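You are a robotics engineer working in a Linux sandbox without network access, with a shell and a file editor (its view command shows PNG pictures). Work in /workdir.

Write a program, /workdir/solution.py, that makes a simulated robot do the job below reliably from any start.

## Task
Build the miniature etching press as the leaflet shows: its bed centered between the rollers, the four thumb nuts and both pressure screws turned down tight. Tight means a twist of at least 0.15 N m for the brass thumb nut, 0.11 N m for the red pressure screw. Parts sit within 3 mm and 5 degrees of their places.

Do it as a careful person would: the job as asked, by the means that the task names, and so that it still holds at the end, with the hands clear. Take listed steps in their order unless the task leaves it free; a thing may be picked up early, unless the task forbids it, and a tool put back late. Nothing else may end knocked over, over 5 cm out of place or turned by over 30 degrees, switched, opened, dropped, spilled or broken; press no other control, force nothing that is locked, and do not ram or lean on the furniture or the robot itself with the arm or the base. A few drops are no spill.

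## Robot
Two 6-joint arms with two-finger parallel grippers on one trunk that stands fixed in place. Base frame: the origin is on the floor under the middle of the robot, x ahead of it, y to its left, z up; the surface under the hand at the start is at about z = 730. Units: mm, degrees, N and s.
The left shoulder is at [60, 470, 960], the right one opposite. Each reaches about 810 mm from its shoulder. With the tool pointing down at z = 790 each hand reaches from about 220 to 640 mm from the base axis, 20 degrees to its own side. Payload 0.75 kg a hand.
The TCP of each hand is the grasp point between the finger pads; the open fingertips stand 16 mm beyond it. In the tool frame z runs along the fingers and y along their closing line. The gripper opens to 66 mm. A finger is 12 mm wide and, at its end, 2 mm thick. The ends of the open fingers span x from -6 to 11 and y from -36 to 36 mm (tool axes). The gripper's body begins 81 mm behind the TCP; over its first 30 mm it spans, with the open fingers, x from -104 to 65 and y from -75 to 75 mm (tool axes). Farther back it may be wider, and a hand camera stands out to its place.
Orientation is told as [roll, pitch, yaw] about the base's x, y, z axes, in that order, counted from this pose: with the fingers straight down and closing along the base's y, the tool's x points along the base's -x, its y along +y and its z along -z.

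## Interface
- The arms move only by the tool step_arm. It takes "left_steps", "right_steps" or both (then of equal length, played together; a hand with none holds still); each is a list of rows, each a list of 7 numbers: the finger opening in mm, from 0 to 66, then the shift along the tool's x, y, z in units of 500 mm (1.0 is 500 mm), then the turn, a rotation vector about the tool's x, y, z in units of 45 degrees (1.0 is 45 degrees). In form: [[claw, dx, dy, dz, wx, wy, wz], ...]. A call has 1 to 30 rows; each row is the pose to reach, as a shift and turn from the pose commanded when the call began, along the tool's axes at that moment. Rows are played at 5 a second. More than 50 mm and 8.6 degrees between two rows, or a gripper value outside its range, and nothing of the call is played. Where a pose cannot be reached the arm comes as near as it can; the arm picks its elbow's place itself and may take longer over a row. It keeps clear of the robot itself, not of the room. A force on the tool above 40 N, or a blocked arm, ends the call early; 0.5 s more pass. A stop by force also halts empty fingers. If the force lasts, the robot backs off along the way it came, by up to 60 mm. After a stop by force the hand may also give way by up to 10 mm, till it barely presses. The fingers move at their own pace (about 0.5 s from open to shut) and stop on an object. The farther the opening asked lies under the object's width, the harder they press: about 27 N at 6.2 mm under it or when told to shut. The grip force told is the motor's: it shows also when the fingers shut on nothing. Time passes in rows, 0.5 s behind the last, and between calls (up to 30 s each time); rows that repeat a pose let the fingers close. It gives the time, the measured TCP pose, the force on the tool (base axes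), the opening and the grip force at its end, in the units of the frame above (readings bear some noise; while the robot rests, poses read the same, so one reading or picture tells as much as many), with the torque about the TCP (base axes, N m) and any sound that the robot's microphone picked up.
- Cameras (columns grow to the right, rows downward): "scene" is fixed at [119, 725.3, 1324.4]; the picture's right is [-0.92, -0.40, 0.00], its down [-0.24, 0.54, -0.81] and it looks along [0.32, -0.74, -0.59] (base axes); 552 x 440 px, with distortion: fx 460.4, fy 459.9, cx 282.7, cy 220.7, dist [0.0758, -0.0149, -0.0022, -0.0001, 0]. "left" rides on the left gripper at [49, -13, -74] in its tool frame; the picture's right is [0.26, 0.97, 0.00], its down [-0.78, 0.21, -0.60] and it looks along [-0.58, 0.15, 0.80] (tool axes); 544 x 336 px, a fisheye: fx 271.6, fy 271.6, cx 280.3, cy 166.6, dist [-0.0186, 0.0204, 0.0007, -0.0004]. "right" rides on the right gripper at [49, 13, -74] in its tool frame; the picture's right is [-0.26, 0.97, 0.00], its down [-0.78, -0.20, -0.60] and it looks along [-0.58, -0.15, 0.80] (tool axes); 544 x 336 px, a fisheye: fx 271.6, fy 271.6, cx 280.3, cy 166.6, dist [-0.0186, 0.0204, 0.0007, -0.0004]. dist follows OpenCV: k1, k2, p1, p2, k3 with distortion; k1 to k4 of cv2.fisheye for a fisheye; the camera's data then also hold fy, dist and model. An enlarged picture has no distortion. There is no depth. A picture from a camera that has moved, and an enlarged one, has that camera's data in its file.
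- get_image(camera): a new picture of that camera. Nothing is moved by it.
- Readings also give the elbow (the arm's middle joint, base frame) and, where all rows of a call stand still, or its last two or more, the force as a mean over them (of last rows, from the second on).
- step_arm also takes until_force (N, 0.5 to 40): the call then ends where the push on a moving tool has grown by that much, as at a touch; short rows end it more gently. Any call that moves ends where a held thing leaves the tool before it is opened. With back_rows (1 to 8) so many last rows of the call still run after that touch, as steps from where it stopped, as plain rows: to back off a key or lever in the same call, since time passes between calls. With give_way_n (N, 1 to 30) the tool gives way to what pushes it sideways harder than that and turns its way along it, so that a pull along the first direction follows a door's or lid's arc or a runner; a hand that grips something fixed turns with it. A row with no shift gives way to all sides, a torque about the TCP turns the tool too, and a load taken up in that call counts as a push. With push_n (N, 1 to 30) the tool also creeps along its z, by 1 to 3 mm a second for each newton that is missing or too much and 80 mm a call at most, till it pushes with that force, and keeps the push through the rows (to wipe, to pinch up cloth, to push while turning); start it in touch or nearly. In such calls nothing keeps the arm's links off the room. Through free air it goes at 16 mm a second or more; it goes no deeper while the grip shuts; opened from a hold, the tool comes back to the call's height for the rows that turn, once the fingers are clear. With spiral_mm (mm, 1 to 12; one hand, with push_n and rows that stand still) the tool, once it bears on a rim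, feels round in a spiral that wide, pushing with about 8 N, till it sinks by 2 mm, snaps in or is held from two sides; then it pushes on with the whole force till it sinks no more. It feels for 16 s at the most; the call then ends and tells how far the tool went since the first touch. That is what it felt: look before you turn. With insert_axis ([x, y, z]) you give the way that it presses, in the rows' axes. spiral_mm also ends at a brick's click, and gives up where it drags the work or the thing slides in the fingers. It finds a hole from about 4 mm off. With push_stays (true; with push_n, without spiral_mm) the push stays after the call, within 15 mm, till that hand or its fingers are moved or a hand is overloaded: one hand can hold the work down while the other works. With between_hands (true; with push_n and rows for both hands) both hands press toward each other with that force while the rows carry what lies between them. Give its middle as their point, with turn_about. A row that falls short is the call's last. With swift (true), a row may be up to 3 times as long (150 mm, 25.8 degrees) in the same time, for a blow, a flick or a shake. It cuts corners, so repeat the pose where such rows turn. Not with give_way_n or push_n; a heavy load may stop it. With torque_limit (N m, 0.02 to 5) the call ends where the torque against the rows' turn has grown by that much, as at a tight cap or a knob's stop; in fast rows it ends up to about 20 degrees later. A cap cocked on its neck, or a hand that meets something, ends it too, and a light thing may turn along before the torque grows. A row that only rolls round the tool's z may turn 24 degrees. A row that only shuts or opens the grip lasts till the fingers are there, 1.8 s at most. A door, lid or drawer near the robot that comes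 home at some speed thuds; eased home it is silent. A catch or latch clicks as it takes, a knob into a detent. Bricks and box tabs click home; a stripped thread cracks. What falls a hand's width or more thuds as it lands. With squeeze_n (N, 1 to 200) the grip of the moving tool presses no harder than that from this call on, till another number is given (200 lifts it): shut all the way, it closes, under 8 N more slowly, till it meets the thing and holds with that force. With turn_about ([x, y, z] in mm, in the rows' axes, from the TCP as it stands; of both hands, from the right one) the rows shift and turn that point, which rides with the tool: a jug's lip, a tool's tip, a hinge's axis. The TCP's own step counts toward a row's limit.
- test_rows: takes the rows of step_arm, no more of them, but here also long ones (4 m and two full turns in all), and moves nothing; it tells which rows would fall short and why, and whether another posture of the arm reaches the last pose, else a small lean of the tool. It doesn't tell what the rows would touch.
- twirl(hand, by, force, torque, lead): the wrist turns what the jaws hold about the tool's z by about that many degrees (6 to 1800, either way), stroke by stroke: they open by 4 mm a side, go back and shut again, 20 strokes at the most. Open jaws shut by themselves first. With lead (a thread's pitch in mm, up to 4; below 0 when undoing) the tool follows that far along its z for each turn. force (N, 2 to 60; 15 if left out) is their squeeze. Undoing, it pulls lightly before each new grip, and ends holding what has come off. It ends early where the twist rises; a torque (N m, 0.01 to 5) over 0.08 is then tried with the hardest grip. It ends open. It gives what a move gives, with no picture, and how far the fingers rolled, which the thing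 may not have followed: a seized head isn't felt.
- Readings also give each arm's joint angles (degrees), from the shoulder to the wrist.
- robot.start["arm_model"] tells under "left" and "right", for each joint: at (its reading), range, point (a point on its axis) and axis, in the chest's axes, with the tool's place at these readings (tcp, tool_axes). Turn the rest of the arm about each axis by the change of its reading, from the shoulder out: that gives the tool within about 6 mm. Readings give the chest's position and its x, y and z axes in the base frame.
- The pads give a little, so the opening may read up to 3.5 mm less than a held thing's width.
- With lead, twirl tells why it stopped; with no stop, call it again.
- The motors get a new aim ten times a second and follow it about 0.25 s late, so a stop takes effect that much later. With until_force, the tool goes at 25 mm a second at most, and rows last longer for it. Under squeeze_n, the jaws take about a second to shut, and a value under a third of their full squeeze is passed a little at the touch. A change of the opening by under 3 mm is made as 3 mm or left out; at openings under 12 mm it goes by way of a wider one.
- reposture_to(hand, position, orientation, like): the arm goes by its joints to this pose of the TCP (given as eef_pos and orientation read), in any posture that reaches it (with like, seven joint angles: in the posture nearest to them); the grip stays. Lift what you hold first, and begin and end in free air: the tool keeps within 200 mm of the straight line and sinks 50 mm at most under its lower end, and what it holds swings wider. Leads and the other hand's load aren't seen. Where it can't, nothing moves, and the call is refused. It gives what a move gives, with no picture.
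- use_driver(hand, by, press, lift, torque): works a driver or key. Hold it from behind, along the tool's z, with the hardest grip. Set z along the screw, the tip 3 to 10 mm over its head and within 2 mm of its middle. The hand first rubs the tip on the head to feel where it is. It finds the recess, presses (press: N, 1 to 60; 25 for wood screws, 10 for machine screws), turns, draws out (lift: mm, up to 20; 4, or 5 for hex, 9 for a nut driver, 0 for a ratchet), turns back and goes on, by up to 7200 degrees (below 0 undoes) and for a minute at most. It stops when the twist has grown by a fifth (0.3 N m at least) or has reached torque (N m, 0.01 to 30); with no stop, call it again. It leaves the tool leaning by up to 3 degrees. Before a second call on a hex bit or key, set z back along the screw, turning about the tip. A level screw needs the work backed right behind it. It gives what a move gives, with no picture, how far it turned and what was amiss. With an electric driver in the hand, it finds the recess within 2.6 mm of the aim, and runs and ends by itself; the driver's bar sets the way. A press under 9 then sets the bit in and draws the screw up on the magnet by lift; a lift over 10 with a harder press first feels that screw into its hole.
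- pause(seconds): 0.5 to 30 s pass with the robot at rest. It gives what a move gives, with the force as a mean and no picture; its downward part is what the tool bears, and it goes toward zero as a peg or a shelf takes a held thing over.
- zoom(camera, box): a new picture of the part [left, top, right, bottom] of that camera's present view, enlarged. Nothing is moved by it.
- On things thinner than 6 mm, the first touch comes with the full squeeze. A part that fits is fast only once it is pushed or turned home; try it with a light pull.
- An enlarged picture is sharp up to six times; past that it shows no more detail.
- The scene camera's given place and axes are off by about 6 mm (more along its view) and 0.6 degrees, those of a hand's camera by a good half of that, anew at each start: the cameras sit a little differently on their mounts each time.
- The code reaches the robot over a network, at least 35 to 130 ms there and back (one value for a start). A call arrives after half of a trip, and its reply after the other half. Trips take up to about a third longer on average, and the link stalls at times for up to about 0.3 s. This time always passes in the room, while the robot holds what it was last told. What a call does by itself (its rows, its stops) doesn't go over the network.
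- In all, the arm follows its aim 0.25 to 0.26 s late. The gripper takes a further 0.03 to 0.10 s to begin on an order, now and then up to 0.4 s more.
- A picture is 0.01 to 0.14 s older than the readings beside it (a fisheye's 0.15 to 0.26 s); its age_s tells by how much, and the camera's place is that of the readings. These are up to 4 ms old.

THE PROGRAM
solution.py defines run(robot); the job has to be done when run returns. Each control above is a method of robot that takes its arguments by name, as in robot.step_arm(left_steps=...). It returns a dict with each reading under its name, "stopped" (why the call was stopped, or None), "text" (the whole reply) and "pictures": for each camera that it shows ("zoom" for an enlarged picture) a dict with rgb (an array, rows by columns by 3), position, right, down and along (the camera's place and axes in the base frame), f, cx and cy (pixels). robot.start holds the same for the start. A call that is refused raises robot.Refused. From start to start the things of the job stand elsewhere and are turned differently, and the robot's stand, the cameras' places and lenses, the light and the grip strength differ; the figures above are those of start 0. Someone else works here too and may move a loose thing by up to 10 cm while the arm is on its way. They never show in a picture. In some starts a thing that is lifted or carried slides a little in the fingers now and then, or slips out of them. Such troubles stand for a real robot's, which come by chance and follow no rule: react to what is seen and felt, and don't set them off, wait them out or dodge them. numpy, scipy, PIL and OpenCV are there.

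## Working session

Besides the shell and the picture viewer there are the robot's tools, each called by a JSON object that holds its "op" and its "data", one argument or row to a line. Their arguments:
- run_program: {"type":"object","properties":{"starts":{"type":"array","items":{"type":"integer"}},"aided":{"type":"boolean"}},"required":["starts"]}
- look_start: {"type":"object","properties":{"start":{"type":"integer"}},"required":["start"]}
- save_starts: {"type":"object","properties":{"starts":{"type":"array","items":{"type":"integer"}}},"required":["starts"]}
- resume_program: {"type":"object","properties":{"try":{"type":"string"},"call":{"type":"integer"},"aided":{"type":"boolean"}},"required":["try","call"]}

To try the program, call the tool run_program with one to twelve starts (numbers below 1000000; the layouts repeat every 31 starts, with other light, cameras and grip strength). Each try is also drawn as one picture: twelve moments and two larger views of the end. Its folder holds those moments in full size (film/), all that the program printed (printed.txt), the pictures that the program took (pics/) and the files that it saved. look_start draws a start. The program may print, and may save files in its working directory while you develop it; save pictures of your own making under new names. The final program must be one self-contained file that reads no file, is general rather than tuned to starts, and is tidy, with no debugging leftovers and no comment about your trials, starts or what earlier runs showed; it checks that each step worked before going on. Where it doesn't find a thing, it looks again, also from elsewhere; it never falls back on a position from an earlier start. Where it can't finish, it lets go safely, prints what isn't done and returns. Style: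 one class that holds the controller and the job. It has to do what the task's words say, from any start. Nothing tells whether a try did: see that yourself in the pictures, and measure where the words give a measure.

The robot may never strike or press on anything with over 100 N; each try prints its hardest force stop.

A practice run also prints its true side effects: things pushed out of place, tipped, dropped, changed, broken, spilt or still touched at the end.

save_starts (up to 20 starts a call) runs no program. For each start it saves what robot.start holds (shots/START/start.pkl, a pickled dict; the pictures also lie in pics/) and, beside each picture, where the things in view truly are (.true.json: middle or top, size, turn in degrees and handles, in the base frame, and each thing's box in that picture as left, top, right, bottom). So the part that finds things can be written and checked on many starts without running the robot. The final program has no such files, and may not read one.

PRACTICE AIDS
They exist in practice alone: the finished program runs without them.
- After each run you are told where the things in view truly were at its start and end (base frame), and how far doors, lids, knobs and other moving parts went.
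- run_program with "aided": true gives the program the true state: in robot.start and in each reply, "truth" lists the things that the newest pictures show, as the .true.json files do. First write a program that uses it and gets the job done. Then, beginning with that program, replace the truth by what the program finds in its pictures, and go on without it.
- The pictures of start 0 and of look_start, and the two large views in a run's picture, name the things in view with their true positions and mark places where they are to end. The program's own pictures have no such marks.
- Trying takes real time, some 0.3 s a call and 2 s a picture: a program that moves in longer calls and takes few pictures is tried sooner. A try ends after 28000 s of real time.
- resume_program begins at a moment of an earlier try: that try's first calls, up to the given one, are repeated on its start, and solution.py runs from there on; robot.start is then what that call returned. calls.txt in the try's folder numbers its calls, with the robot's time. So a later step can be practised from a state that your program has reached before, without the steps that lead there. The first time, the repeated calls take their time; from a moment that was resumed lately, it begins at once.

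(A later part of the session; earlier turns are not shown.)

```bash
cd /workdir; sed -n 1,330p src/f_plan.py
```

```text
    # ------------------------------------------------------------ choosing grasps

    def strain(self, arm, tool):
        """How awkward a tool pose is for the arm; infinite where it is out of reach."""
        if tool[2, 2] > -.6 or not self.reaches(arm, tool):
            return np.inf
        joints = inverse(arm.side, tool)
        return ((angle(-tool[:3, 2], UP) / 22) ** 2 + max(0., norm(wrist(arm.side, tool)) - 560) / 25
                + max(0., joints[1] - self.belief[arm.slots][1] - 65) * 2 + (joints[3] / 70) ** 2 + (joints[5] / 160) ** 4)

    def is_free(self, arm, tool, opening, thing, margin=2.5):
        """Whether the hand can come straight down to this pose without touching anything but the thing."""
        hand = hand_shape(round(opening))
        if (apply(tool, hand.corners)[:, 2].min() < TABLE + min(margin - 2, .5)
                or gap(hand, self.aim(arm, tool), PLATFORM, np.eye(4), 7) < 6):
            return False
        return all(gap(hand, shift(z=up) @ tool, other.kind.shape, other.pose, margin + 1) > margin
                   for other in self.things if other is not thing and (thing is None or other.host is not thing)
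                   and norm(other.pose[:2, 3] - tool[:2, 3]) < 250
                   for up in (0, 20, 45))

    def easiest(self, arm, tools, opening, thing, margin=2.5, bound=np.inf):
        """The least awkward of the tool poses that is free, with its cost."""
        for cost, tool in sorted(((self.strain(arm, tool), tool) for tool in tools), key=lambda option: option[0])[:30]:
            if cost < bound and self.is_free(arm, tool, opening, thing, margin):
                return cost, tool
        return np.inf, None

    def easiest_goal(self, arm, thing, grip, width, goals, bound=np.inf):
        """Of the goals, each a cost and a pose, the one that a thing held like this is best brought to."""
        best = None
        for extra, goal in goals:
            if extra < bound:
                tools = [goal @ turn @ inv(grip) for turn in thing.kind.alike]
                cost, tool = self.easiest(arm, tools, width + 5, thing, .5, bound - extra)
                if tool is not None:
                    bound, best = extra + cost, tool @ grip
        return (np.inf if best is None else bound), best

    def plan(self, thing, choices, goals):
        """The best way to take a thing so that it can be brought to one of the goals."""
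        options, best = [], Record(cost=np.inf)
        for arm, grasp in product(self.arms, choices):
            tools = [thing.pose @ turn @ grasp.tool for turn in thing.kind.alike]
            options.append((grasp.cost + min(self.strain(arm, tool) for tool in tools), arm, grasp, tools))
        for least, arm, grasp, tools in sorted(options, key=lambda option: option[0]):
            if least >= best.cost:
                break
            cost, tool = self.easiest(arm, tools, grasp.opening, thing)
            if tool is not None:
                cost += grasp.cost
                cost += self.easiest_goal(arm, thing, grasp.grip, grasp.width, goals, best.cost - cost)[0]
                if cost < best.cost:
                    best = Record(cost=cost, arm=arm, thing=thing, grasp=grasp, tool=inv(thing.pose) @ tool)
        return best

    def room_for(self, thing):
        """For each cell of the table: how far it is from other things, from unseen ground and from the frame's ways."""
        free = cv2.morphologyEx(self.bare.astype(np.uint8), cv2.MORPH_CLOSE, np.ones((3, 3), np.uint8))
        for other in sorted(self.things, key=lambda other: other is not thing):
            outline = cv2.convexHull(cells_of(apply(other.pose, other.kind.shape.corners))[:, ::-1].astype(np.int32))
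            cv2.fillConvexPoly(free, outline, int(other is thing))
        x, y = self.frame.pose[:2, 3]
        (_, low), (far, high) = cells_of(np.array([[0, min(y, -25) - 95], [x + 105, max(y, 0) + 85]]))
        free[:far, low:high] = 0
        return cv2.distanceTransform(free, cv2.DIST_L2, 5) * CELL

    def resting_places(self, thing):
        """Free poses to put a thing aside in, each with a cost: upright, or else so that it can be stood up next.

        Where the hand can't turn it that far, it is leant over till it topples.
        """
        kind, goals, room, outline = thing.kind, [], self.room_for(thing), self.table_outline()
        if kind is SCREW:
            goals = [(0., holder.pose @ hole.pose) for holder in self.loose(BLOCK) for hole in self.free_holes(holder, thing)]
        spots = np.array(list(product(range(260, 620, 20), range(-480, 481, 20), [TABLE])))
        away = np.min([np.linalg.norm((spots - shoulder(side))[:, :2], axis=1) for side in (-1, home_side(kind))], axis=0)
        brink = np.array([cv2.pointPolygonTest(outline, spot[:2].tolist(), True) for spot in spots])
        remote = np.maximum(np.abs(away - 400) - 65, 0) / 25 + np.maximum(120 - brink, 0) / 50
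        cramped = np.maximum(440 - away, 0) / 20 + 3 * (spots[:, 0] < 380) + 5 * (np.linalg.norm(spots - thing.pose[:3, 3], axis=1) < 60)
        for rest in kind.rests[kind is SCREW:] + TOPPLING.get(kind.name, []):
            tilt = angle(rest[:3, 2], UP)
            for turn in range(0, 360, 360 if kind.alike is SPINS and abs(rest[2, 2]) > .99 else 30):
                pose = rot('z', turn) @ rest
                cells = cells_of(spots[:, None] + apply(pose, edges(kind.shape, 16.)[0]))
                free = room[cells[..., 0], cells[..., 1]].min(1)
                costs = remote + (tilt > 10) * cramped + np.maximum(45 - free, 0) / 10 + 1e3 * (free < 16)
                for side in 1, -1:
                    for k in np.argsort(costs + 1e3 * (spots[:, 1] * side < 0))[:3]:
                        if costs[k] < 1e3 and spots[k, 1] * side > 0:
                            awry = abs(wrap(heading(pose[:2, 2]) - heading(shoulder(side) - spots[k])))
                            goals.append((costs[k] + (tilt > 10) * (tilt / 2 + awry / 15), shift(*spots[k]) @ pose))
        return sorted(goals, key=lambda goal: goal[0])

    def free_holes(self, holder, screw):
        return [hole for hole in HOLES if all(other is screw or norm((holder.pose @ hole.pose - other.pose)[:3, 3]) > 15
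                                              for other in self.loose(SCREW))]

    # ------------------------------------------------------------ taking and letting go

    def hover(self, arm, tool, thing):
        """Brings the hand near a grasp, with the thing in view."""
        for back in 70, 55, 40, 25:
            pose = self.drawn_in(arm, shift(z=70 - back) @ tool @ shift(z=-back))
            if self.is_free(arm, pose, arm.opening, thing):
                break
        self.travel(arm, pose)

    def close_in(self, plan):
        """Brings the open fingers round a thing as planned, by sight."""
        self.empty_hands()
        arm, thing, before = plan.arm, plan.thing, plan.thing.pose
        arm.opening = plan.grasp.opening
        self.hover(arm, before @ plan.tool, thing)
        for attempt in range(6):
            if not self.see(arm, thing, 3 if attempt else 18):
                if thing.host is not self.frame or not any(self.sightings(arm, thing)):
                    self.forget(thing)
                raise RuntimeError('the %s is not where it was' % thing.kind.name)
            if not attempt:
                self.scan(arm)
            tool = nearest_alike(thing.kind, thing.pose, before) @ plan.tool
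            if not self.is_free(arm, tool, arm.opening, thing, 1.):
                self.see_neighbours(arm, thing)
            if not self.is_free(arm, tool, arm.opening, thing, 1.):
                raise RuntimeError('there is no room for the fingers')
            if attempt and norm((tool - self.tool(arm))[:2, 3]) < .9 + .2 * attempt:
                break
            top = apply(thing.pose, thing.kind.shape.corners * [1, thing.kind is not WHEEL, 1])[:, 2].max()
            clear = min(top + 4 - apply(tool, [0, 0, 16])[2], 22)
            self.hop(arm, shift(z=clear) @ tool, share=.6 if attempt else 1.)
        if self.sink(arm, (self.tool(arm) - tool)[2, 3]) > 2.5:
            raise RuntimeError('the fingers met something')

    def grip(self, plan):
        """Shuts the fingers on a thing as planned."""
        arm, thing, grip = plan.arm, plan.thing, plan.grasp.grip
        self.close_in(plan)
        self.set_opening(arm, 0)
        if abs(self.width(arm) - plan.grasp.width + 1) > 3:
            if thing.host is not self.frame:
                self.forget(thing)
            raise RuntimeError('the grasp missed')
        arm.held, arm.span = thing, self.width(arm)
        arm.grip = aligned(nearest_alike(thing.kind, inv(self.tool(arm)) @ thing.pose, grip), grip[1, :3], [0, 1, 0])
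        arm.grip[1, 3] = grip[1, 3]

    def take(self, plan):
        """Grips a thing, lifts it and measures how it sits in the fingers."""
        arm = plan.arm
        self.grip(plan)
        arm.held.host = None
        self.doubt[arm.slots, arm.slots] += np.eye(6) * .15
        self.rise(arm, 40)
        self.check_hold(arm)

    def holds(self, arm):
        return arm.held is not None and abs(self.width(arm) - arm.span) < 4

    def check_hold(self, arm, by_sight=True):
        """Makes sure that the part is still between the fingers, and finds anew how it sits there."""
        if not (self.holds(arm) and (self.see_held(arm) or self.see_held(arm, 12) or not by_sight)):
            raise RuntimeError('the part has slipped')

    def let_go(self, arm):
        """Opens the fingers, at first so little that a roller can't get away, and draws them up along their faces."""
        self.relax(arm)
        thing, arm.held = arm.held, None
        thing.pose = self.tool(arm) @ arm.grip
        for more in 3.5, 9:
            self.set_opening(arm, min(arm.span + more, 66))
        closing = self.tool(arm)[:3, 1]
        self.rise(arm, 40, unit(UP - closing * closing[2]) if abs(closing[2]) > .4 else UP)

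    def place_aside(self, arm):
        """Where to set the held thing down: as it rests best, or else just as it hangs in the fingers."""
        places = self.resting_places(arm.held)
        _, goal = self.easiest_goal(arm, arm.held, arm.grip, arm.span, places)
        if goal is not None:
            return goal
        tools = [placed(turn @ DOWN, pose[:3, 3]) for _, pose in places for turn in SPINS[::4]]
        _, tool = self.easiest(arm, [shift(z=TABLE + 1 - self.lowest(arm, tool)) @ tool for tool in tools], arm.span + 5, arm.held, 12)
        if tool is None:
            raise RuntimeError('there is no place to put the %s' % arm.held.kind.name)
        return tool @ arm.grip

    def put_aside(self, arm):
        """Sets the held thing down on a free spot, a screw in its block if it can."""
        thing, arm.goal = arm.held, self.place_aside(arm)
        if thing.kind is SCREW and arm.goal[2, 3] > TABLE + 26:
            holder = self.loose(BLOCK)[0]
            self.insert(arm, holder, min(HOLES, key=lambda hole: norm((holder.pose @ hole.pose - arm.goal)[:3, 3])))
        else:
            self.travel(arm, shift(z=60) @ arm.goal @ inv(arm.grip))
            self.check_hold(arm, by_sight=False)
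            self.hop(arm, shift(z=8) @ arm.goal @ inv(arm.grip))
            self.sink(arm, (self.tool(arm) @ arm.grip - arm.goal)[2, 3] + 2, 3)
        self.let_go(arm)
        thing.pose = placed(arm.goal, [*thing.pose[:2, 3], arm.goal[2, 3]])
        steady = any(angle(thing.pose[2, :3], (rest @ turn)[2, :3]) < 1 for rest, turn in product(thing.kind.rests, thing.kind.alike))
        if not (steady and self.see(arm, thing, 8)):
            self.forget(thing)

    def empty_hands(self):
        for arm in self.arms:
            if arm.held:
                self.put_aside(arm)

    def plan_relay(self, thing):
        cradled = thing.host and thing.kind in (WHEEL, ROLLER)
        return self.plan(thing, [grasp for grasp in thing.kind.handles if not (cradled and grasp.skew)], self.resting_places(thing))

    def inspect(self, thing):
        """Takes a close look at a thing and its neighbours."""
        arm = self.left if thing.pose[1, 3] > 0 else self.right
        self.travel(arm, self.vantage(arm, thing.pose[:3, 3], 250, -30 * arm.side, -15))
        if self.see(arm, thing, 18):
            self.see_neighbours(arm, thing)
        elif thing.host is not self.frame:
            self.forget(thing)

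    def draw_rest(self, roller):
        """Slides the rest a little nearer, but only once, if the plain roller lies on it beyond reach."""
        if self.rest_drawn or self.plan_relay(roller).cost < np.inf:
            return
        plan = self.plan_in_place(roller.host, REST.grasps)
        self.grip(plan)
        self.rest_drawn, tool = True, self.tool(plan.arm)
        try:
            self.glide(plan.arm, [shift(*-36 * unit(wrist(plan.arm.side, tool)[:2])) @ tool], 4)
        finally:
            self.let_go(plan.arm)
            self.forget(plan.thing)

    def relay(self, things):
        """Moves whichever of the things is easiest to a better place."""
        plan = min((self.plan_relay(thing) for thing in things), key=lambda plan: plan.cost)
        if plan.cost == np.inf:
            for thing in things:
                self.inspect(thing)
                if thing.kind is ROLLER and thing.host and thing.host.kind is REST and self.knows(thing):
                    self.draw_rest(thing)
            raise RuntimeError('the %s is out of reach' % things[0].kind.name)
        self.take(plan)
        self.put_aside(plan.arm)

    # ------------------------------------------------------------ bringing the frame into reach

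    def stretch(self, frame):
        """How far a wrist must be from its shoulder to work at all seats; a hand may lean a little unless it has to screw.

        Where one arm can't do all the screwing, each does that on its own side.
        """
        laying = max(wrist_reach(frame, seat, home_side(seat.kind)) for seat in LAID) - 12
        alone = max(wrist_reach(frame, seat, home_side(seat.kind)) for seat in SCREWED)
        shared = max(wrist_reach(frame, seat, np.sign(seat.pose[1, 3])) for seat in SCREWED)
        return min(max(far, EASY) + 3 * max(far - REACH, 0) + extra for far, extra in ((max(laying, alone), 0), (max(laying, shared), 35)))

    def in_the_way(self, start, way, margin):
        """The things that the frame would come near on a straight way."""
        poses = [shift(*np.multiply(way, share)) @ start for share in np.linspace(0, 1, int(norm(way) / 40) + 2)]
        return [thing for thing in self.things if thing is not self.frame and thing.host is not self.frame and any(
            gap(FRAME.shape, pose, thing.kind.shape, thing.pose, margin + 1) < margin for pose in poses
            if norm((pose - thing.pose)[:2, 3]) < 130 + thing.kind.shape.radius)]

    def hemmed_in(self, way):
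        """The things that would be much harder to take once the frame has gone that way and the press is built."""
        near = [thing for thing in self.things if is_movable(thing)
                and norm((thing.pose - self.frame.pose)[:2, 3] - way) < 170 + thing.kind.shape.radius]
        now, things = [self.plan_relay(thing).cost for thing in near], self.things
        self.things = things + [a_thing(seat.kind, seat.pose, self.frame) for seat in LAID + SCREWED if seat.kind is not LOWER]
        self.belief[12:14] += way
        self.settle()
        then = [self.plan_relay(thing).cost for thing in near]
        self.things = things
        self.belief[12:14] -= way
        self.settle()
        return [thing for thing, before, after in zip(near, now, then) if after > before + 3]

    def station(self, start):
        """How good the best place to work is that the frame can be shoved to sideways, and its y."""
        options = [(self.stretch(shift(y=way) @ start) + abs(way) / 20 + 6 * (way != 0), way)
                   for way in [0, *range(-240, -7, 4), *range(8, 241, 4)]]
        for cost, way in sorted(options):
            first = np.sign(way) * 8
            if way == 0 or all(is_movable(thing) for thing in self.in_the_way(shift(y=first) @ start, (0, way - first), 12)):
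                return cost, start[1, 3] + way

    def nearest_x(self):
        """How near the robot the frame can be brought, staying on the table and with room for the bed."""
        edge = MAP_CORNER[0] + CELL * np.argmax(self.bare.sum(1) > self.bare.sum(1).max() / 3)
        return max(TOW_END, edge + 50)

    def handle_for(self, way):
        """The arm, its opening and the tool's pose in the frame's axes with which to move the frame along x or y, and how far.

        The frame is towed by its near wall as far as the robot's own stand allows, and by its far wall from there on.
        """
        start, side = self.frame.pose, -np.sign(way[1])
        if way[0]:
            moves = [(grasp, way) for grasp in grasps((68.1, 0, 32), 26, 90, (0, -10, 10), 50)]
            moves += [(grasp, np.maximum(way, [TOW_END + short - start[0, 3], 0]))
                      for short, lean in product(range(0, 100, 18), (0, 10, 15)) if TOW_END + short < start[0, 3] - 20
                      for grasp in grasps((-68.1, 0, 32), 26, 90, (0, -10, 10, -15, 15), short + lean / 6, roll=-lean)]
        else:
            moves = [(grasp, way) for x, z in ((0, 21), (5, 33), (8, 45))
                     for grasp in grasps((x, side * 59, z), 66, 90, (side * 23, side * 30, side * 40), x)]
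        options = [(grasp.cost + sum(self.strain(arm, end @ grasp.tool) for end in (start, shift(*part) @ start)), arm, grasp, part)
                   for arm, (grasp, part) in product(self.arms, moves)]
        for cost, arm, grasp, part in sorted(options, key=lambda option: option[0]):
            if (cost < np.inf and self.is_free(arm, start @ grasp.tool, grasp.width, None)
                    and self.is_free(arm, shift(*part) @ start @ grasp.tool, grasp.width, self.frame)):
                return arm, grasp.width, grasp.tool, part
        raise RuntimeError('the frame is out of reach')

    def drive(self, arm, way, lift):
        """Forces the tool along a level line in short steps, steering the soft arm by where it has got to."""
        start, ahead, command = self.tool(arm)[:3, 3], unit([*way, 0]), shift(z=lift) @ arm.command
        for _ in range(int(norm(way) / 10) + 8):
            off = self.tool(arm)[:3, 3] - start
            left = norm(way) - off @ ahead
            if left < 2:
                break
            off -= ahead * (off @ ahead)
            ease = 0 if lift else np.clip(.5 * (self.reading[arm.name + '_ft_force'][2] + 1) - .4 * off[2], -5, 7)
            command = shift(*(ahead * min(max(left, 5), 11) - off * [.6, .6, 0] + ease * UP)) @ command
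            self.play(arm, [blend(arm.command, command, .5), command])

    def move_frame(self, way):
        """Tows the frame by a wall, easing its weight, or shoves it sideways with both fingertips."""
```

```bash
cd /workdir; sed -n 331,562p src/f_plan.py; cat src/g_job.py
```

```text
        arm, arm.opening, handle, way = self.handle_for(way)
        towing, start = way[0] != 0, self.frame.pose
        self.travel(arm, self.drawn_in(arm, shift(z=110) @ self.frame.pose @ handle))
        self.scan(arm)
        if not self.see(arm, self.frame, 15) or self.in_the_way(self.frame.pose, way, 9):
            raise RuntimeError("the frame's way isn't clear")
        tool, way = self.frame.pose @ handle, unit(way) * max(norm(way) + unit(way) @ (start - self.frame.pose)[:2, 3], 3)
        self.hop(arm, self.drawn_in(arm, shift(z=80) @ tool), 20)
        for _ in range(2):
            self.hop(arm, shift(z=25) @ tool, 70, .6)
        if self.sink(arm, (self.tool(arm) - tool)[2, 3]) > 4:
            raise RuntimeError('the fingers met the frame')
        try:
            if towing:
                self.set_opening(arm, 0)
            self.drive(arm, way + unit(way) * (0 if towing else 6), 17 if towing else 0)
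        finally:
            moved, arm.droop = (self.tool(arm) - tool)[:2, 3], DROOP
            self.glide(arm, [shift(*-unit(way) * (0 if towing else 6)) @ self.tool(arm)], 15)
            if towing:
                self.set_opening(arm, 26)
            self.rise(arm, 100)
            self.belief[12:14] += moved
            self.settle()
            self.loosen_frame(20, 15)
            self.see_frame(arm, 20, range(-24, 25, 6))

    def bring_frame(self, axis, goal):
        """Clears the frame's way and moves it to that x or y."""
        self.empty_hands()
        for _ in range(16):
            for kind in self.missing()[:1]:
                self.look_for(kind)
            way = np.eye(2)[axis] * (goal - self.frame.pose[axis, 3])
            if norm(way) < 6 or axis == 0 and way[0] > 0:
                way = np.zeros(2)
            blockers = [thing for thing in self.in_the_way(self.frame.pose, way, 14) if is_movable(thing)] or self.hemmed_in(way)
            if blockers:
                self.relay(blockers)
            elif way.any():
                self.move_frame(way)
            else:
                return
        raise RuntimeError("the frame didn't come")

    def draw_near(self, side):
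        """Shoves the frame a little toward an arm that doesn't reach its work."""
        self.bring_frame(1, self.frame.pose[1, 3] + 20 * side)

    # ------------------------------------------------------------ putting parts in place

    def miss(self, arm, host, seat):
        """How far the held part is shifted and turned from its place, in the base's axes."""
        place, pose = self.place_for(arm, host, seat), self.tool(arm) @ arm.grip
        return np.r_[(pose - place)[:3, 3], untwist(nearest_alike(seat.kind, pose, place) @ inv(place))[3:]]

    def place_for(self, arm, host, seat):
        return nearest_alike(seat.kind, host.pose @ seat.pose, arm.goal)

    def over(self, arm, host, seat, height):
        """The tool's pose with the held part so high over its place."""
        return shift(z=height) @ self.place_for(arm, host, seat) @ inv(arm.grip)

    def lower_in(self, arm, host, seat):
        """Lowers the held part lightly. An upper bearing is edged past the plain roller's end, and the fingers stay above that."""
        drop = seat.drop
        if seat.kind is UPPER:
            drop = ROLLER_TOP + 2.5 - apply(self.over(arm, host, seat, 0), finger_shape(19).corners)[:, 2].min()
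        for height in sorted({max(seat.entry - 4, drop), drop}, reverse=True):
            if seat.kind is UPPER and height == drop:
                self.play(arm, [shift(y=2.5 * np.sign(seat.pose[1, 3])) @ arm.command])
            if self.sink(arm, self.miss(arm, host, seat)[2] - height, 3) > (4.5 if seat.kind is SCREW and height == drop else 1.8):
                return False
        return seat.kind is not ROLLER or abs(self.miss(arm, host, seat)[1]) < .8

    def insert(self, arm, host, seat):
        """Lines the held part up by sight and lowers it lightly, anew each time it lands on an edge."""
        low = (host.pose @ seat.pose)[2, 3] + seat.entry + seat.kind.shape.corners[:, 2].min()
        rise, high = max(30., apply(host.pose, host.kind.shape.corners)[:, 2].max() + 3 - low), False
        self.travel(arm, self.drawn_in(arm, self.over(arm, host, seat, seat.entry + rise + 10)))
        for attempt in range(20):
            if attempt < 2 or attempt % 3 == 0:
                self.check_hold(arm)
                if not self.see(arm, host, 2 if attempt else 12) and not attempt:
                    raise RuntimeError("the %s can't be seen" % host.kind.name)
                tool = self.over(arm, host, seat, seat.drop)
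                if norm(wrist(arm.side, tool)) > REACH + 5 or not self.is_free(arm, tool, arm.span, arm.held, -1.):
                    raise RuntimeError('the %s has turned in the fingers' % seat.kind.name)
            miss = self.miss(arm, host, seat)
            was_high, high = high, attempt > 0 and miss[2] > seat.entry + 7
            if was_high and high:
                raise RuntimeError("something lies in the %s's place" % seat.kind.name)
            if attempt and not high and norm(miss[:2]) < 1.1 and norm(miss[3:]) < 2:
                if self.lower_in(arm, host, seat):
                    return
                self.rise(arm, max(seat.entry + 6 - self.miss(arm, host, seat)[2], 0))
            if not attempt and rise > 30:
                self.hop(arm, self.drawn_in(arm, self.over(arm, host, seat, seat.entry + rise - 15)), 20)
            self.hop(arm, self.over(arm, host, seat, seat.entry + 3), rise, .5 if attempt else 1.)
        raise RuntimeError("the %s doesn't go in" % seat.kind.name)

    def fetch(self, seat):
        """Takes a part for the seat in hand, after moving it to a handier place if that helps; a screw has none but its block."""
        side, as_it_is = home_side(seat.kind), seat.kind is SCREW and any(screw.pose[2, 2] > .9 for screw in self.loose(SCREW))
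        for spare in [5, 5, 5, 5, 9, 14][6 * as_it_is:] + [np.inf] * 3:
            goals = [(0., shift(z=seat.drop) @ self.frame.pose @ seat.pose)]
            things = [thing for thing in self.things if thing.kind is seat.kind and not thing.done]
            things = [thing for thing in things if thing.host is self.frame] or things
            if not things:
                raise RuntimeError("no %s can be found" % seat.kind.name)
            costs = {arm.side: min(grasp.cost + self.easiest_goal(arm, things[0], grasp.grip, grasp.width, goals)[0]
                                   for grasp in seat.kind.grasps) for arm in self.arms}
            if min(costs.values()) == np.inf:
                raise RuntimeError("the %s's place isn't free" % seat.kind.name)
            arm, bound = next((arm for arm in self.arms if arm.held), None), min(costs.values()) + spare
            if arm:
                _, arm.goal = self.easiest_goal(arm, arm.held, arm.grip, arm.span, goals, bound + 2)
                if arm.held.kind is seat.kind and arm.goal is not None:
                    return arm
                self.put_aside(arm)
                continue
            plans = [plan for plan in (self.plan(thing, seat.kind.grasps, goals) for thing in things) if plan.cost < bound]
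            if plans:
                self.take(min(plans, key=lambda plan: plan.cost - plan.thing.pose[1, 3] * seat.pose[1, 3] / 2000))
            elif costs[side] == np.inf and wrist_reach(self.frame.pose, seat, side) > REACH:
                self.draw_near(side)
            else:
                self.relay(things)
        raise RuntimeError("no %s can be taken" % seat.kind.name)

    def sitter(self, seat):
        """The part that stands about in this place, if any."""
        return next((thing for thing in self.things if thing.kind is seat.kind and thing.host is self.frame
                     and norm((thing.seat - seat.pose)[:2, 3]) < 3 + seat.kind.shape.radius / 10
                     and difference(seat.kind, thing.seat, seat.pose)[1] < 8), None)

    def seek(self, seat):
        """Looks for a lost part of the seat's kind, on the table and then in the seat, and gives what stands there."""
        if seat.kind in self.missing() and not any(arm.held for arm in self.arms):
            self.look_for(seat.kind)
            if seat.kind in self.missing() and not self.sitter(seat):
                thing, raised = a_thing(seat.kind, seat.pose, self.frame), [shift(z=z) @ seat.pose for z in range(0, 13, 3)]
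                if all(self.sightings(self.right, thing, others=raised)):
                    self.things.append(thing)
        return self.sitter(seat)

    def sightings(self, arm, thing, turns=(-60, 30, -20), others=()):
        """Looks at a part in the frame from one side after another (None: from here), and tells each time whether it showed."""
        for turn in turns:
            if turn is not None:
                self.travel(arm, self.vantage(arm, thing.pose[:3, 3], 230, turn * arm.side))
            yield self.see(arm, self.frame, 3 if turn is None else 10) and self.see_seated(arm, thing, 4., others)

    def verdict(self, arm, thing, seat, turns):
        """Above zero if most views show the part in its place, below zero if most show it off."""
        votes, place = 0, nearest_alike(seat.kind, seat.pose, thing.seat)
        for seen in self.sightings(arm, thing, turns, [shift(z=height) @ place for height in (0, 3, 6)]):
            if seen:
                votes += 1 if is_home(thing.seat, seat) else -1
            if not -2 < votes < 1:
                break
        return votes

    def confirm(self, arm, thing, seat):
        """Checks that a part that has just been let go is in its place."""
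        votes = self.verdict(arm, thing, seat, (None, -60, 30, -20, 60))
        thing.done = votes > 0
        if votes == 0 and not self.see_seated(arm, thing, 15):
            self.forget(thing)
        if not thing.done:
            raise RuntimeError("the %s isn't down in its place" % seat.kind.name)

    def plan_in_place(self, thing, choices):
        plan = self.plan(thing, choices, [(0., thing.pose)])
        if plan.cost == np.inf:
            raise RuntimeError('the %s is out of reach' % thing.kind.name)
        return plan

    def slide(self, thing, seat):
        """Grips the bed or the plain roller where it lies, square to the frame, and slides it to its place."""
        plan = self.plan_in_place(thing, thing.kind.grasps)
        plan.tool = rot('z', untwist(inv(thing.seat) @ nearest_alike(seat.kind, seat.pose, thing.seat))[5]) @ plan.tool
        self.grip(plan)
        arm, arm.goal = plan.arm, thing.pose
        try:
            self.see_held(arm)
            for _ in range(12):
                miss = self.miss(arm, self.frame, seat)[:2]
                if norm(miss / seat.slack[:2]) < .4:
                    break
                self.play(arm, [shift(*-unit(miss) * np.clip(norm(miss), 1, 2)) @ arm.command])
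        finally:
            self.let_go(arm)
        return arm

    def press_home(self, thing):
        """Presses a bearing down with the shut fingertips."""
        options = [(*self.easiest(arm, [thing.pose @ grasp.tool for grasp in PRESSES], 0, thing), arm) for arm in self.arms]
        _, tool, arm = min(options, key=lambda option: option[0])
        if tool is None:
            raise RuntimeError('the %s is out of reach' % thing.kind.name)
        tool, arm.opening = inv(self.frame.pose) @ tool, 0
        self.travel(arm, self.drawn_in(arm, shift(z=60) @ self.frame.pose @ tool))
        self.see(arm, self.frame, 12)
        for share in 1, .6:
            self.hop(arm, shift(z=6) @ self.frame.pose @ tool, share=share)
        self.sink(arm, 18)
        self.rise(arm, 40)
        self.set_opening(arm, 40)
        return arm

    def lay(self, seat):
        """Puts a part in its place, or rights one that has come to lie nearly so, and checks it."""
        thing = self.seek(seat)
        height = (thing.seat - seat.pose)[2, 3] if thing else np.inf
        if (seat is BED_SEAT or seat is ROLLER_SEAT and self.sitter(FIRST_UPPER)) and height < seat.slack[2]:
            arm = self.slide(thing, seat)
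        elif seat.kind is UPPER and height < 12:
            arm = self.press_home(thing)
        else:
            arm = self.fetch(seat)
            thing = arm.held
            self.insert(arm, self.frame, seat)
            self.let_go(arm)
        thing.host, thing.seat = self.frame, nearest_alike(seat.kind, seat.pose, inv(self.frame.pose) @ thing.pose)
        self.confirm(arm, thing, seat)

    def recheck(self, seat):
        """Rights the bed or the plain roller if a later step has shifted it."""
        thing = self.sitter(seat)
        if not thing or self.verdict(self.right, thing, seat, (-60, 30, -20)) < 0:
            self.lay(seat)

    # ------------------------------------------------------------ turning nuts and screws down

    def roll(self, arm, degrees, pace=23., sinking=0., **options):
        """Sets the opening, then rolls the tool about its own axis; tells whether a rising twist ended that."""
        turns = np.linspace(0, degrees, int(abs(degrees) / pace) + 2)
        rows = [[float(arm.opening), 0, 0, sinking / 500, 0, 0, turn / 45] for turn in turns]
        reply = self.call('step_arm', **{arm.name + '_steps': rows}, **options)
        try:
            self.follow(arm, arm.command @ shift(z=sinking) @ rot('z', degrees), reply)
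        except RuntimeError:
            if not re.search('torque grew|left the tool', reply['stopped'] or ''):
                raise
        return 'torque grew' in (reply['stopped'] or '')

    def roll_left(self, arm):
        """How far the wrist can still turn a thread down."""
        return STROKE / 2 + arm.side * self.read_joints(arm)[5]

    def reach_head(self, thing):
        plan = self.plan_in_place(thing, thing.kind.grasps[:1])
        self.close_in(plan)
        return plan.arm

    def tip_offset(self, arm, thing):
        """How far the fingertips are from where they should grip a head."""
        return apply(inv(thing.pose) @ self.tool(arm), [0, 0, 16]) - apply(thing.kind.grasps[0].tool, [0, 0, 16])

    def wind_back(self, arm, thing, seat, lift=0.):
        """Opens the fingers, rolls back for the next stroke and sees that they still stand round the head."""
        arm.opening = thing.kind.grasps[0].width + 13
        if norm(self.tip_offset(arm, thing)[:2]) < 7 and angle(-self.tool(arm)[:3, 2], UP) < 7:
            self.roll(arm, self.roll_left(arm) - STROKE, sinking=-lift)
            if self.see_seated(arm, thing, 3.):
                off = self.tip_offset(arm, thing)
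                if norm(off[:2]) < 4 and (seat.pose - thing.seat)[2, 3] - 4 < off[2] < 4 and angle(-self.tool(arm)[:3, 2], UP) < 4:
                    if off[2] > 1:
                        self.sink(arm, off[2], 0)
                    return arm
        self.set_opening(arm, arm.opening)
        self.rise(arm, 40)
        return self.reach_head(thing)

    def twist_by(self, arm, degrees):
        """Rolls on a little and gives the torque against that, the wrist's own friction included."""
        self.roll(arm, degrees, 4)
        return self.reading[arm.name + '_moment'][2]

    def tighten(self, arm, thing, opening):
        """Turns a head on till the fingers slip on it, and tells whether that twist was enough.

        No torque stop is used here, since the hand swings back after one and would loosen the thread.
        """
        idle, twists = np.mean([self.twist_by(arm, 6) for _ in range(3)]), []
        arm.opening = opening
        for _ in range(18):
            against = self.twist_by(arm, 6) - idle
            if twists or against > .08:
                twists.append(against)
            reached = sorted(twists)[-2] / thing.kind.tight if len(twists) > 2 else 0
            if reached > 1.5 or len(twists) == 8 or norm(self.tip_offset(arm, thing)[:2]) > 6:
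                break
        self.set_opening(arm, thing.kind.grasps[0].width + 13)
        return reached > 1.2

    def turn_down(self, arm, thing, seat):
        """Turns a nut or screw down with a light grip till it bears, then tightens it."""
        light, bears = thing.kind.grasps[0].width - thing.kind.pinch, False
        openings = iter([light - .2] * 2 * (thing.kind is SCREW))
        for _ in range(20):
            height, push = (thing.seat - seat.pose)[2, 3], 0.
            if bears and height < seat.slack[2]:
                if self.tighten(arm, thing, next(openings, 0)):
                    return arm
                bears = False
            elif self.roll_left(arm) > 40:
                arm.opening, push = light, 1.2 * (height > 5)
                bears = self.roll(arm, self.roll_left(arm), sinking=push, torque_limit=.08)
            arm = self.wind_back(arm, thing, seat, 0 if bears else push)
        raise RuntimeError("the %s doesn't come tight" % thing.kind.name)

    def screw_on(self, seat):
        """Sets a nut or screw on its thread, with the camera facing the frame, and turns it down tight with an upright hand."""
        reach, side = min((wrist_reach(self.frame.pose, seat, side), side) for side in (1, -1))
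        if reach > REACH - 2:
            self.draw_near(side)
        thing = self.seek(seat)
        if thing:
            arm = self.reach_head(thing)
        else:
            arm, place = self.fetch(seat), shift(z=seat.drop) @ self.frame.pose @ seat.pose
            outward = (place - self.frame.pose)[:3, 3] * [1, 1, 0]
            tool = min((place @ turn @ inv(arm.grip) for turn in SPINS),
                       key=lambda tool: self.easiest(arm, [tool], arm.span + 5, arm.held, .5)[0] + angle(tool[:3, 0], outward) / 45)
            arm.goal = tool @ arm.grip
            self.insert(arm, self.frame, seat)
            thing, arm.held = arm.held, None
            thing.host, thing.seat = self.frame, shift(z=seat.drop) @ seat.pose
            self.settle()
            if norm((self.tool(arm) - thing.pose)[:2, 3]) > 3 or angle(-self.tool(arm)[:3, 2], UP) > 3:
                arm = self.wind_back(arm, thing, seat)
        arm = self.turn_down(arm, thing, seat)
        self.rise(arm, 40)
        self.confirm(arm, thing, seat)

    # ------------------------------------------------------------ the job

    def recover(self, arm):
        """Gets a hand up and clear after something went wrong; it keeps only a part that it still holds."""
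        if arm.held and not self.holds(arm):
            arm.held.pose = self.tool(arm) @ arm.grip
            self.forget(arm.held)
            arm.held = None
        if not arm.held and arm.opening < self.width(arm) + 3:
            self.set_opening(arm, min(self.width(arm) + 8, 66))
        if self.lowest(arm, self.tool(arm)) < CLEAR:
            self.rise(arm, CLEAR - self.lowest(arm, self.tool(arm)))

    def persist(self, step, *arguments, tries=12):
        """Does a step, anew from a safe state whenever it goes wrong, and now and then with a fresh look at the table."""
        for attempt in range(tries):
            try:
                for arm in self.arms if attempt else ():
                    self.recover(arm)
                if attempt % 3 == 2 and self.things:
                    self.view_frame(self.right if self.left.held else self.left)
                if attempt % 3 == 0 and attempt:
                    self.empty_hands()
                if attempt in (4, 7, 10) and self.things and not any(arm.held for arm in self.arms):
                    self.things = [thing for thing in self.things if thing is self.frame or thing.host is self.frame]
                    self.survey()
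                return step(*arguments)
            except (RuntimeError, ValueError, self.robot.Refused) as error:
                trouble = error
        raise RuntimeError(trouble)

    def place_frame(self):
        """Brings the frame to where both hands reach it with the fingers straight down."""
        self.bring_frame(0, self.nearest_x())
        self.bring_frame(1, self.station(self.frame.pose)[1])

    def withdraw(self, arm):
        """Sets down what a hand still holds and takes it well away."""
        if arm.held:
            self.put_aside(arm)
        self.park(arm)

    def build(self):
        """Does the steps in the leaflet's order, and tells what is left undone."""
        steps = [('find the frame', self.calibrate), ('find the parts', self.survey), ('bring the frame into reach', self.place_frame)]
        for seat in LAID:
            steps.append(('put in the ' + seat.kind.name, self.lay, seat))
            if seat is FIRST_UPPER:
                steps.append(('check the plain roller', self.recheck, ROLLER_SEAT))
        steps.append(('check the bed', self.recheck, BED_SEAT))
        steps += [('turn down a ' + seat.kind.name, self.screw_on, seat) for seat in SCREWED]
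        try:
            while steps:
                self.persist(*steps[0][1:])
                steps.pop(0)
        except RuntimeError as error:
            print('Stopped: %s. Not done: %s.' % (error, '; '.join(step[0] for step in steps)))
        for arm in self.arms:
            try:
                self.recover(arm)
                self.persist(self.withdraw, arm, tries=3)
            except RuntimeError as error:
                print('The %s hand is not clear: %s.' % (arm.name, error))


def run(robot):
    PressBuilder(robot).build()
```

```bash
cd /workdir; cat dev/harness.py; cat dev/x21.py dev/x23.py dev/full.py; cat dev/state.py; cat dev/nt.sh; cat dev/pc.py
```

```text
# ================================================================ DEV
import pickle, time
np.set_printoptions(precision=2, suppress=True, linewidth=220)
_polish = polish
def polish(view, *a):
    global LAST
    LAST = view, _polish(view, *a); return LAST[1]
class Dev(PressBuilder):
    def __init__(s, robot, path=None):
        if path: s.robot = robot; s.reading = robot.start; s.restore('/workdir/runs/%s.pkl' % path)
        else: super().__init__(robot); s.log = []; s.n = 0
        s.rec('start', {}, robot.start)
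    def rec(s, name, kw, r):
        d = {k: v for k, v in r.items() if k != 'pictures'}
        d['pics'] = {c: {**{k: v for k, v in p.items() if k != 'rgb'}, 'png': cv2.imencode('.png', np.ascontiguousarray(p['rgb'][:, :, ::-1]))[1]} for c, p in (r.get('pictures') or {}).items()}
        s.log.append((s.n, name, kw, d, dict(belief=s.belief.copy(), arms={a.name: dict(eye=a.eye, command=a.command, droop=a.droop.copy(), grip=a.grip) for a in s.arms})))
    def call(s, control, **kw):
        t = time.time(); r = super().call(control, **kw); s.n += 1; s.rec(control, kw, r); s.log[-1][3]['real'] = time.time() - t
        if r.get('truth') is not None:
            tr = r['truth']; s.truth = {'all': sum(tr.values(), []) if isinstance(tr, dict) else tr}
        if r.get('stopped') and 'torque_limit' not in kw: print(s.n, 'STOP', control, r['stopped']); s.note(s.n, 'STOP', r['stopped'])
        for l in r['text'].split('\n'):
            if re.search('sound|heard|thud|crack|click', l): s.note(s.n, 'SOUND', l)
        return r
    def save(s): pickle.dump(s.log, open('log.pkl', 'wb'))
    def show(s, a, tag=''):
        L = s.reading; h = a.name
        print(s.n, tag, 't', L['t'], 'tool', s.tool(a)[:3, 3], 'dq', s.read_joints(a) - inverse(a.side, a.command), 'F', L[h + '_ft_force'], 'w', L[h + '_gripper_width'], L[h + '_gripper_force'])
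    def draw(s, view, items, text=''):
        im = (255 * (view.rgb / 255.) ** .75).astype(np.uint8)
        for k, (shape, pose, bl) in enumerate(items):
            p, _, _ = visible(view, shape, pose, bl, 4)
            if len(p):
                for u in project(view, apply(pose, p)): cv2.circle(im, (int(u[0] * 16), int(u[1] * 16)), 12, [(255, 0, 0), (255, 255, 0), (255, 0, 255)][k % 3], -1, cv2.LINE_AA, 4)
        cv2.putText(im, text, (4, 20), 0, .65, (0, 0, 0), 4); cv2.putText(im, text, (4, 20), 0, .65, (255, 255, 0), 1)
        cv2.imwrite('v%04d.jpg' % s.n, im[:, :, ::-1])
    def identify(s, arm, patch, kinds):
        s.tried = []; n = len(s.things); super().identify(arm, patch, kinds); res = [r for r in s.tried if hasattr(r[0], 'inside')]; s.tried = None
        if res:
            found, thing, view = max(res, key=lambda r: (any(r[1] is t for t in s.things), r[0].good * r[0].score * r[0].inside))
            t = '%s%s s%.2f n%d b%.2f i%.2f t%.2f w%.2f' % ('+' if s.knows(thing) else '-', thing.kind.name[:9], found.score, len(found.points), found.bare, found.inside, found.tint, found.whole)
            s.note(s.n, 'id', t, thing.pose[:3, 3]); s.draw(view, [(thing.shape, found.pose, s.blockers(arm, thing))], t)
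    def absorb(s, arm, found, thing):
        old = s.camera(arm) @ found.pose
        c = super().absorb(arm, found, thing)
        s.note(s.n, 'absorb' if c < 14 else 'JUMP', arm.name, thing.kind.name, 'score %.2f chi %.1f' % (found.score, c), 'inn', untwist(inv(thing.pose) @ old), s.belief[arm.slots], s.belief[12:] if thing is s.frame else '')
        s.log[-1][4].setdefault('fits', []).append((arm.name, thing.kind.name, found.pose, found.information, found.score, s.read_joints(arm)))
        return c
    def note(s, *a):
        with open('notes.txt', 'a') as f: print(*a, file=f)
    def see_held(s, arm, *a):
        old = arm.grip; r = super().see_held(arm, *a); view, found = LAST
        t = 'held %s s%.2f n%d' % (arm.held.kind.name[:9], found.score, len(found.points))
        s.note(s.n, t, 'change', untwist(inv(old) @ arm.eye @ found.pose), 'pos', (arm.eye @ found.pose)[:3, 3], 'w', s.width(arm))
        s.draw(view, [(arm.held.kind.shape, found.pose, s.blockers(arm, arm.held))], t); return r
    def recognise(s, arm, view, thing, poses, doubt, tilt=2.):
        f = super().recognise(arm, view, thing, poses, doubt, tilt)
        if getattr(s, 'quiet', 0): return f
        if getattr(s, 'tried', None) is not None: s.tried.append((f, thing, view))
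        if f.score and (thing.host or any(thing is t for t in s.things)):
            t = '%s s%.2f n%d t%.2f b%.2f' % (thing.kind.name, f.score, len(f.points), f.tint, f.bare)
            if (f.good or s.knows(thing)) and (getattr(s, 'drawn', (0, 0))[0] != s.n or f.score > s.drawn[1]): s.drawn = s.n, f.score; s.draw(view, [(thing.shape, f.pose, s.blockers(arm, thing))], t)
            if thing.host is not s.frame: s.note(s.n, 'see' if f.good else 'NOT SEEN', t, untwist(inv(poses[0]) @ s.camera(arm) @ f.pose))
        return f
    def lies_otherwise(s, *a):
        s.quiet = True; r = super().lies_otherwise(*a); s.quiet = False
        if r: s.note(s.n, 'LIES OTHERWISE', a[2].kind.name)
        return r
    def hop(s, arm, pose, *a, **k):
        super().hop(arm, pose, *a, **k)
        s.note(s.n, 'hop err', (s.tool(arm) - pose)[:3, 3], untwist(inv(pose) @ s.tool(arm))[3:], 'droop', arm.droop)
    def sink(s, arm, depth, *a):
        p = s.tool(arm); r = super().sink(arm, depth, *a)
        s.note(s.n, 'sink %.1f short %.1f' % (depth, r), 'moved', (s.tool(arm) - p)[:3, 3], 'F', s.reading[arm.name + '_ft_force']); return r
    def take(s, plan):
        s.note(s.n, '-- take', plan.arm.name, plan.thing.kind.name, plan.thing.pose[:3, 3], 'cost %.1f' % plan.cost, 'tilt %.0f' % angle(-(plan.thing.pose @ plan.tool)[:3, 2], UP), 't', s.reading['t']); super().take(plan)
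    def put_aside(s, arm):
        s.note(s.n, '-- aside', arm.held.kind.name); super().put_aside(arm); s.note(s.n, 'put at', arm.goal[:3, 3])
    def move_frame(s, way):
        s.note(s.n, '-- move frame', way); super().move_frame(way); s.note(s.n, 'frame at', s.belief[12:])
    def insert(s, arm, host, seat):
        s.note(s.n, '-- insert', arm.name, seat.kind.name, seat.pose[:3, 3], 't', s.reading['t']); super().insert(arm, host, seat); s.note(s.n, 'inserted', s.miss(arm, host, seat))
    def failed(s, error):
        import traceback
        s.note(s.n, '!!!! FAILED', repr(error), 't', s.reading['t'], [f.name for f in traceback.extract_tb(error.__traceback__)][1:]); print(s.n, 'once more:', error); return error
    def persist(s, step, *a, **k):
        def watched(*b):
            try: return step(*b)
            except (RuntimeError, ValueError, s.robot.Refused) as e: s.failed(e); raise
        r = super().persist(watched, *a, **k); s.mark(step.__name__ + ' ' + (a[0].kind.name if a and hasattr(a[0], 'kind') else '')); return r
    def roll(s, arm, deg, *a, **k):
        r = super().roll(arm, deg, *a, **k); R = s.reading; h = arm.name
        s.note(s.n, 'roll %.0f op %.0f' % (deg, arm.opening), a, k.get('torque_limit', ''), 't %.0f' % R['t'], 'tip', apply(inv(s.frame.pose) @ s.tool(arm), [0, 0, 16]), 'left %.0f' % s.roll_left(arm), 'F', R[h + '_ft_force'], 'Mz', R[h + '_moment'][2], 'w', R[h + '_gripper_width'], R[h + '_gripper_force'], R['stopped'] or '')
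        return r
    def rise(s, arm, h, *a):
        p = s.tool(arm); super().rise(arm, h, *a); out = unit([*wrist(arm.side, p)[:2], 0]); d = (s.tool(arm) - p)[:3, 3]
        s.note(s.n, 'rise %.0f' % h, np.array([d @ out, d @ np.cross(UP, out), d[2]]))
    def see_seated(s, arm, thing, doubt, *a):
        r = super().see_seated(arm, thing, doubt, *a)
        if thing.host is s.frame: s.note(s.n, 'see_seated', r, 's%.2f' % (s.drawn[1] if getattr(s, 'drawn', (0,))[0] == s.n else 0), thing.kind.name, thing.seat[:3, 3], 'tilt %.1f' % angle(thing.seat[:3, 2], UP))
        return r
    def verdict(s, arm, thing, seat, turns):
        r = super().verdict(arm, thing, seat, turns)
        s.note(s.n, 'seated', r, seat.kind.name, (thing.seat - seat.pose)[:3, 3], '%.1f' % difference(seat.kind, thing.seat, seat.pose)[1], 'TRUE', s.truth_of(thing)); return r
    def truth_of(s, thing):
        T = getattr(s, 'truth', {}); fr = [t for t in T.get('all', []) if 'frame' in t['name']]
        if not fr: return ''
        F = shift(*fr[0]['centre'][:2], TABLE) @ rot('z', fr[0]['yaw'] + 90); word = thing.kind.name.split()[0] if thing.kind.name.split()[0] not in ('thumb', 'pressure') else thing.kind.name.split()[1]
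        c = [apply(inv(F), t['centre']) for t in T['all'] if word in t['name'] and 'block' not in t['name']]
        return min(c, key=lambda p: norm(p - thing.seat[:3, 3])).round(1) if c else ''
    def slide(s, thing, seat):
        s.note(s.n, '-- slide', thing.kind.name, (thing.seat - seat.pose)[:3, 3]); return super().slide(thing, seat)
    def press_home(s, thing):
        s.note(s.n, '-- press', thing.kind.name, thing.seat[:3, 3]); return super().press_home(thing)
    def let_go(s, arm):
        k = arm.held.kind.name; p = s.tool(arm); n = s.n; super().let_go(arm); h = arm.name + '_eef_pos'; P = [np.array(e[3][h]) for e in s.log[-5:] if h in e[3]]
        s.note(s.n, 'let go', k, *np.diff(P, axis=0))
    def tighten(s, arm, thing, opening):
        kind = thing.kind; s.tw = []; r = super().tighten(arm, thing, opening)
        s.note(s.n, 'tighten', r, kind.name, opening, 'idle', np.array(s.tw[:3]), np.array(s.tw[3:]) - np.mean(s.tw[:3])); return r
    def twist_by(s, arm, degrees):
        r = super().twist_by(arm, degrees); s.tw.append(r); return r
    def mark(s, name):
        state = {k: v for k, v in s.__dict__.items() if k not in ('robot', 'log', 'reading')}
        class Pk(pickle.Pickler):
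            def persistent_id(self, o): return IDS.get(id(o))
        with open('state_%d.pkl' % s.n, 'wb') as f: Pk(f).dump(state)
        s.note(s.n, '==== MARK', name, 't', s.reading['t'])
    def restore(s, path):
        class Un(pickle.Unpickler):
            def persistent_load(self, k): return NAMED[k]
        s.__dict__.update(Un(open(path, 'rb')).load()); s.log = []
NAMED = {k.name: k for k in KINDS}; NAMED.update({'seat%d' % i: t for i, t in enumerate(LAID + SCREWED + HOLES)}); IDS = {id(v): k for k, v in NAMED.items()}
def run(robot):
    s=Dev(robot,'056_start24/state_420'); s.rest_drawn=False
    real=s.plan_relay
    s.plan_relay=lambda t: real(t) if s.rest_drawn else Record(cost=np.inf)
    try: s.persist(s.lay, ROLLER_SEAT)
    finally: s.save()
def drop(s,t,h):
    p=s.plan(t,t.kind.grasps,[(0.,t.pose)])
    if p.cost==np.inf: return
    s.take(p); a=p.arm
    if h: s.glide(a,[s.drawn_in(a,shift(z=h)@s.tool(a))],30,0)
    try: s.set_opening(a,min(a.span+4,66))
    except RuntimeError: pass
    t.pose=s.tool(a)@a.grip; s.forget(t); a.held=None; s.recover(a)
def run(robot):
    s=Dev(robot); rng=np.random.default_rng(int(robot.start['left_eef_pos'][0]*10))
    try:
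        s.persist(s.calibrate); s.persist(s.survey); s.persist(s.place_frame)
        for kind in (SCREW,SCREW,[WHEEL,ROLLER][rng.integers(2)]):
            ts=[t for t in s.loose(kind) if t.pose[2,2]>.9 or kind is not SCREW]; h=rng.choice([0,0,60])
            if ts:
                try: drop(s,ts[0],h); print(kind.name,h)
                except RuntimeError as e: print(e); [s.recover(a) for a in s.arms]
        s.mark('dropped')
        for k in (BLOCK,REST):
            for t in s.loose(k):
                s.travel(s.right,s.vantage(s.right,t.pose[:3,3],260,0,-15)); s.zoom(s.right,apply(inv(s.camera(s.right)),t.pose[:3,3]),130); print('pic',s.n)
    finally: s.save()
def run(robot):
    s=Dev(robot)
    try: s.build()
    finally: s.save()
import sys,glob; sys.path.insert(0,'/workdir/dev')
exec(open('/workdir/dev/lib.py').read()); exec(open('/workdir/dev/harness.py').read())
def state(run,n):
    s=Dev.__new__(Dev); s.restore(glob.glob(f'/workdir/runs/{run}*')[0]+f'/state_{n}.pkl'); return s
#!/bin/sh
# notes of run $1 between calls $2 and $3 (brief unless $4)
awk -v a=$2 -v b=$3 '{n=($1+0>0)?$1+0:n} n>=a&&n<=b' runs/$1/notes.txt | if [ -z "$4" ]; then grep -v "absorb\|roll -"; else cat; fi | sed 's/np.float64//g; s/  */ /g' | cut -c1-${W:-190}
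# montage of an unaided run's pictures by call number: pc.py RUN cols scale n,n,a-b
import sys,glob,os,cv2,numpy as np
d=glob.glob('/workdir/runs/%s*'%sys.argv[1])[0]
calls=[(int(l.split()[0]),l.split()[3]) for l in open(d+'/calls.txt') if len(l.split())>3]
pics=sorted((p for p in glob.glob(d+'/pics/*.png') if not os.path.basename(p).startswith('000_')),key=lambda p:int(os.path.basename(p).split('_')[0]))
idx={n:p for n,p in zip([n for n,c in calls if c in('zoom','get_image')],pics)}
want=[]
for w in sys.argv[4].split(','):
    a,_,b=w.partition('-'); want+=[n for n in range(int(a),int(b or a)+1) if n in idx]
sc=float(sys.argv[3]); cols=int(sys.argv[2]); ims=[]
H=544 if any('zoom' in idx[n] for n in want) else 336
for n in want:
    im=cv2.imread(idx[n]); c=np.zeros((H,544,3),np.uint8); c[:im.shape[0],:im.shape[1]]=im[:H,:544]
    c=cv2.resize(c,None,fx=sc,fy=sc,interpolation=cv2.INTER_AREA); cv2.putText(c,'%d %s'%(n,idx[n].split('_')[-1][0]),(3,16),0,.55,(0,255,255),2); ims.append(c)
while len(ims)%cols: ims.append(ims[0]*0)
cv2.imwrite('/workdir/pics/a.png',np.vstack([np.hstack(ims[i:i+cols]) for i in range(0,len(ims),cols)]))
```

```bash
cd /workdir; python3 - <<'E'
import glob,cv2,numpy as np
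L={0:235,2:249,4:241,5:271,6:254,7:189,8:299,10:251}
ims=[]
for s,c in L.items():
    f=sorted(glob.glob('runs/060_start%d/pics/*'%s))
    f=[x for x in f if x.endswith('.png')]
    print(s,f[-3:])
    ims.append(cv2.resize(cv2.imread(f[-1]),(400,400)))
cv2.imwrite('pics/a.png',np.vstack([np.hstack(ims[:4]),np.hstack(ims[4:])]))
E
```

```text
0 ['runs/060_start0/pics/260_zoom.png', 'runs/060_start0/pics/267_zoom.png', 'runs/060_start0/pics/270_zoom.png']
2 ['runs/060_start2/pics/273_zoom.png', 'runs/060_start2/pics/281_zoom.png', 'runs/060_start2/pics/284_zoom.png']
4 ['runs/060_start4/pics/265_zoom.png', 'runs/060_start4/pics/272_zoom.png', 'runs/060_start4/pics/275_zoom.png']
5 ['runs/060_start5/pics/299_zoom.png', 'runs/060_start5/pics/306_zoom.png', 'runs/060_start5/pics/309_zoom.png']
6 ['runs/060_start6/pics/279_zoom.png', 'runs/060_start6/pics/287_zoom.png', 'runs/060_start6/pics/290_zoom.png']
7 ['runs/060_start7/pics/210_zoom.png', 'runs/060_start7/pics/217_zoom.png', 'runs/060_start7/pics/220_zoom.png']
8 ['runs/060_start8/pics/329_zoom.png', 'runs/060_start8/pics/336_zoom.png', 'runs/060_start8/pics/339_zoom.png']
10 ['runs/060_start10/pics/276_zoom.png', 'runs/060_start10/pics/284_zoom.png', 'runs/060_start10/pics/287_zoom.png']
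```

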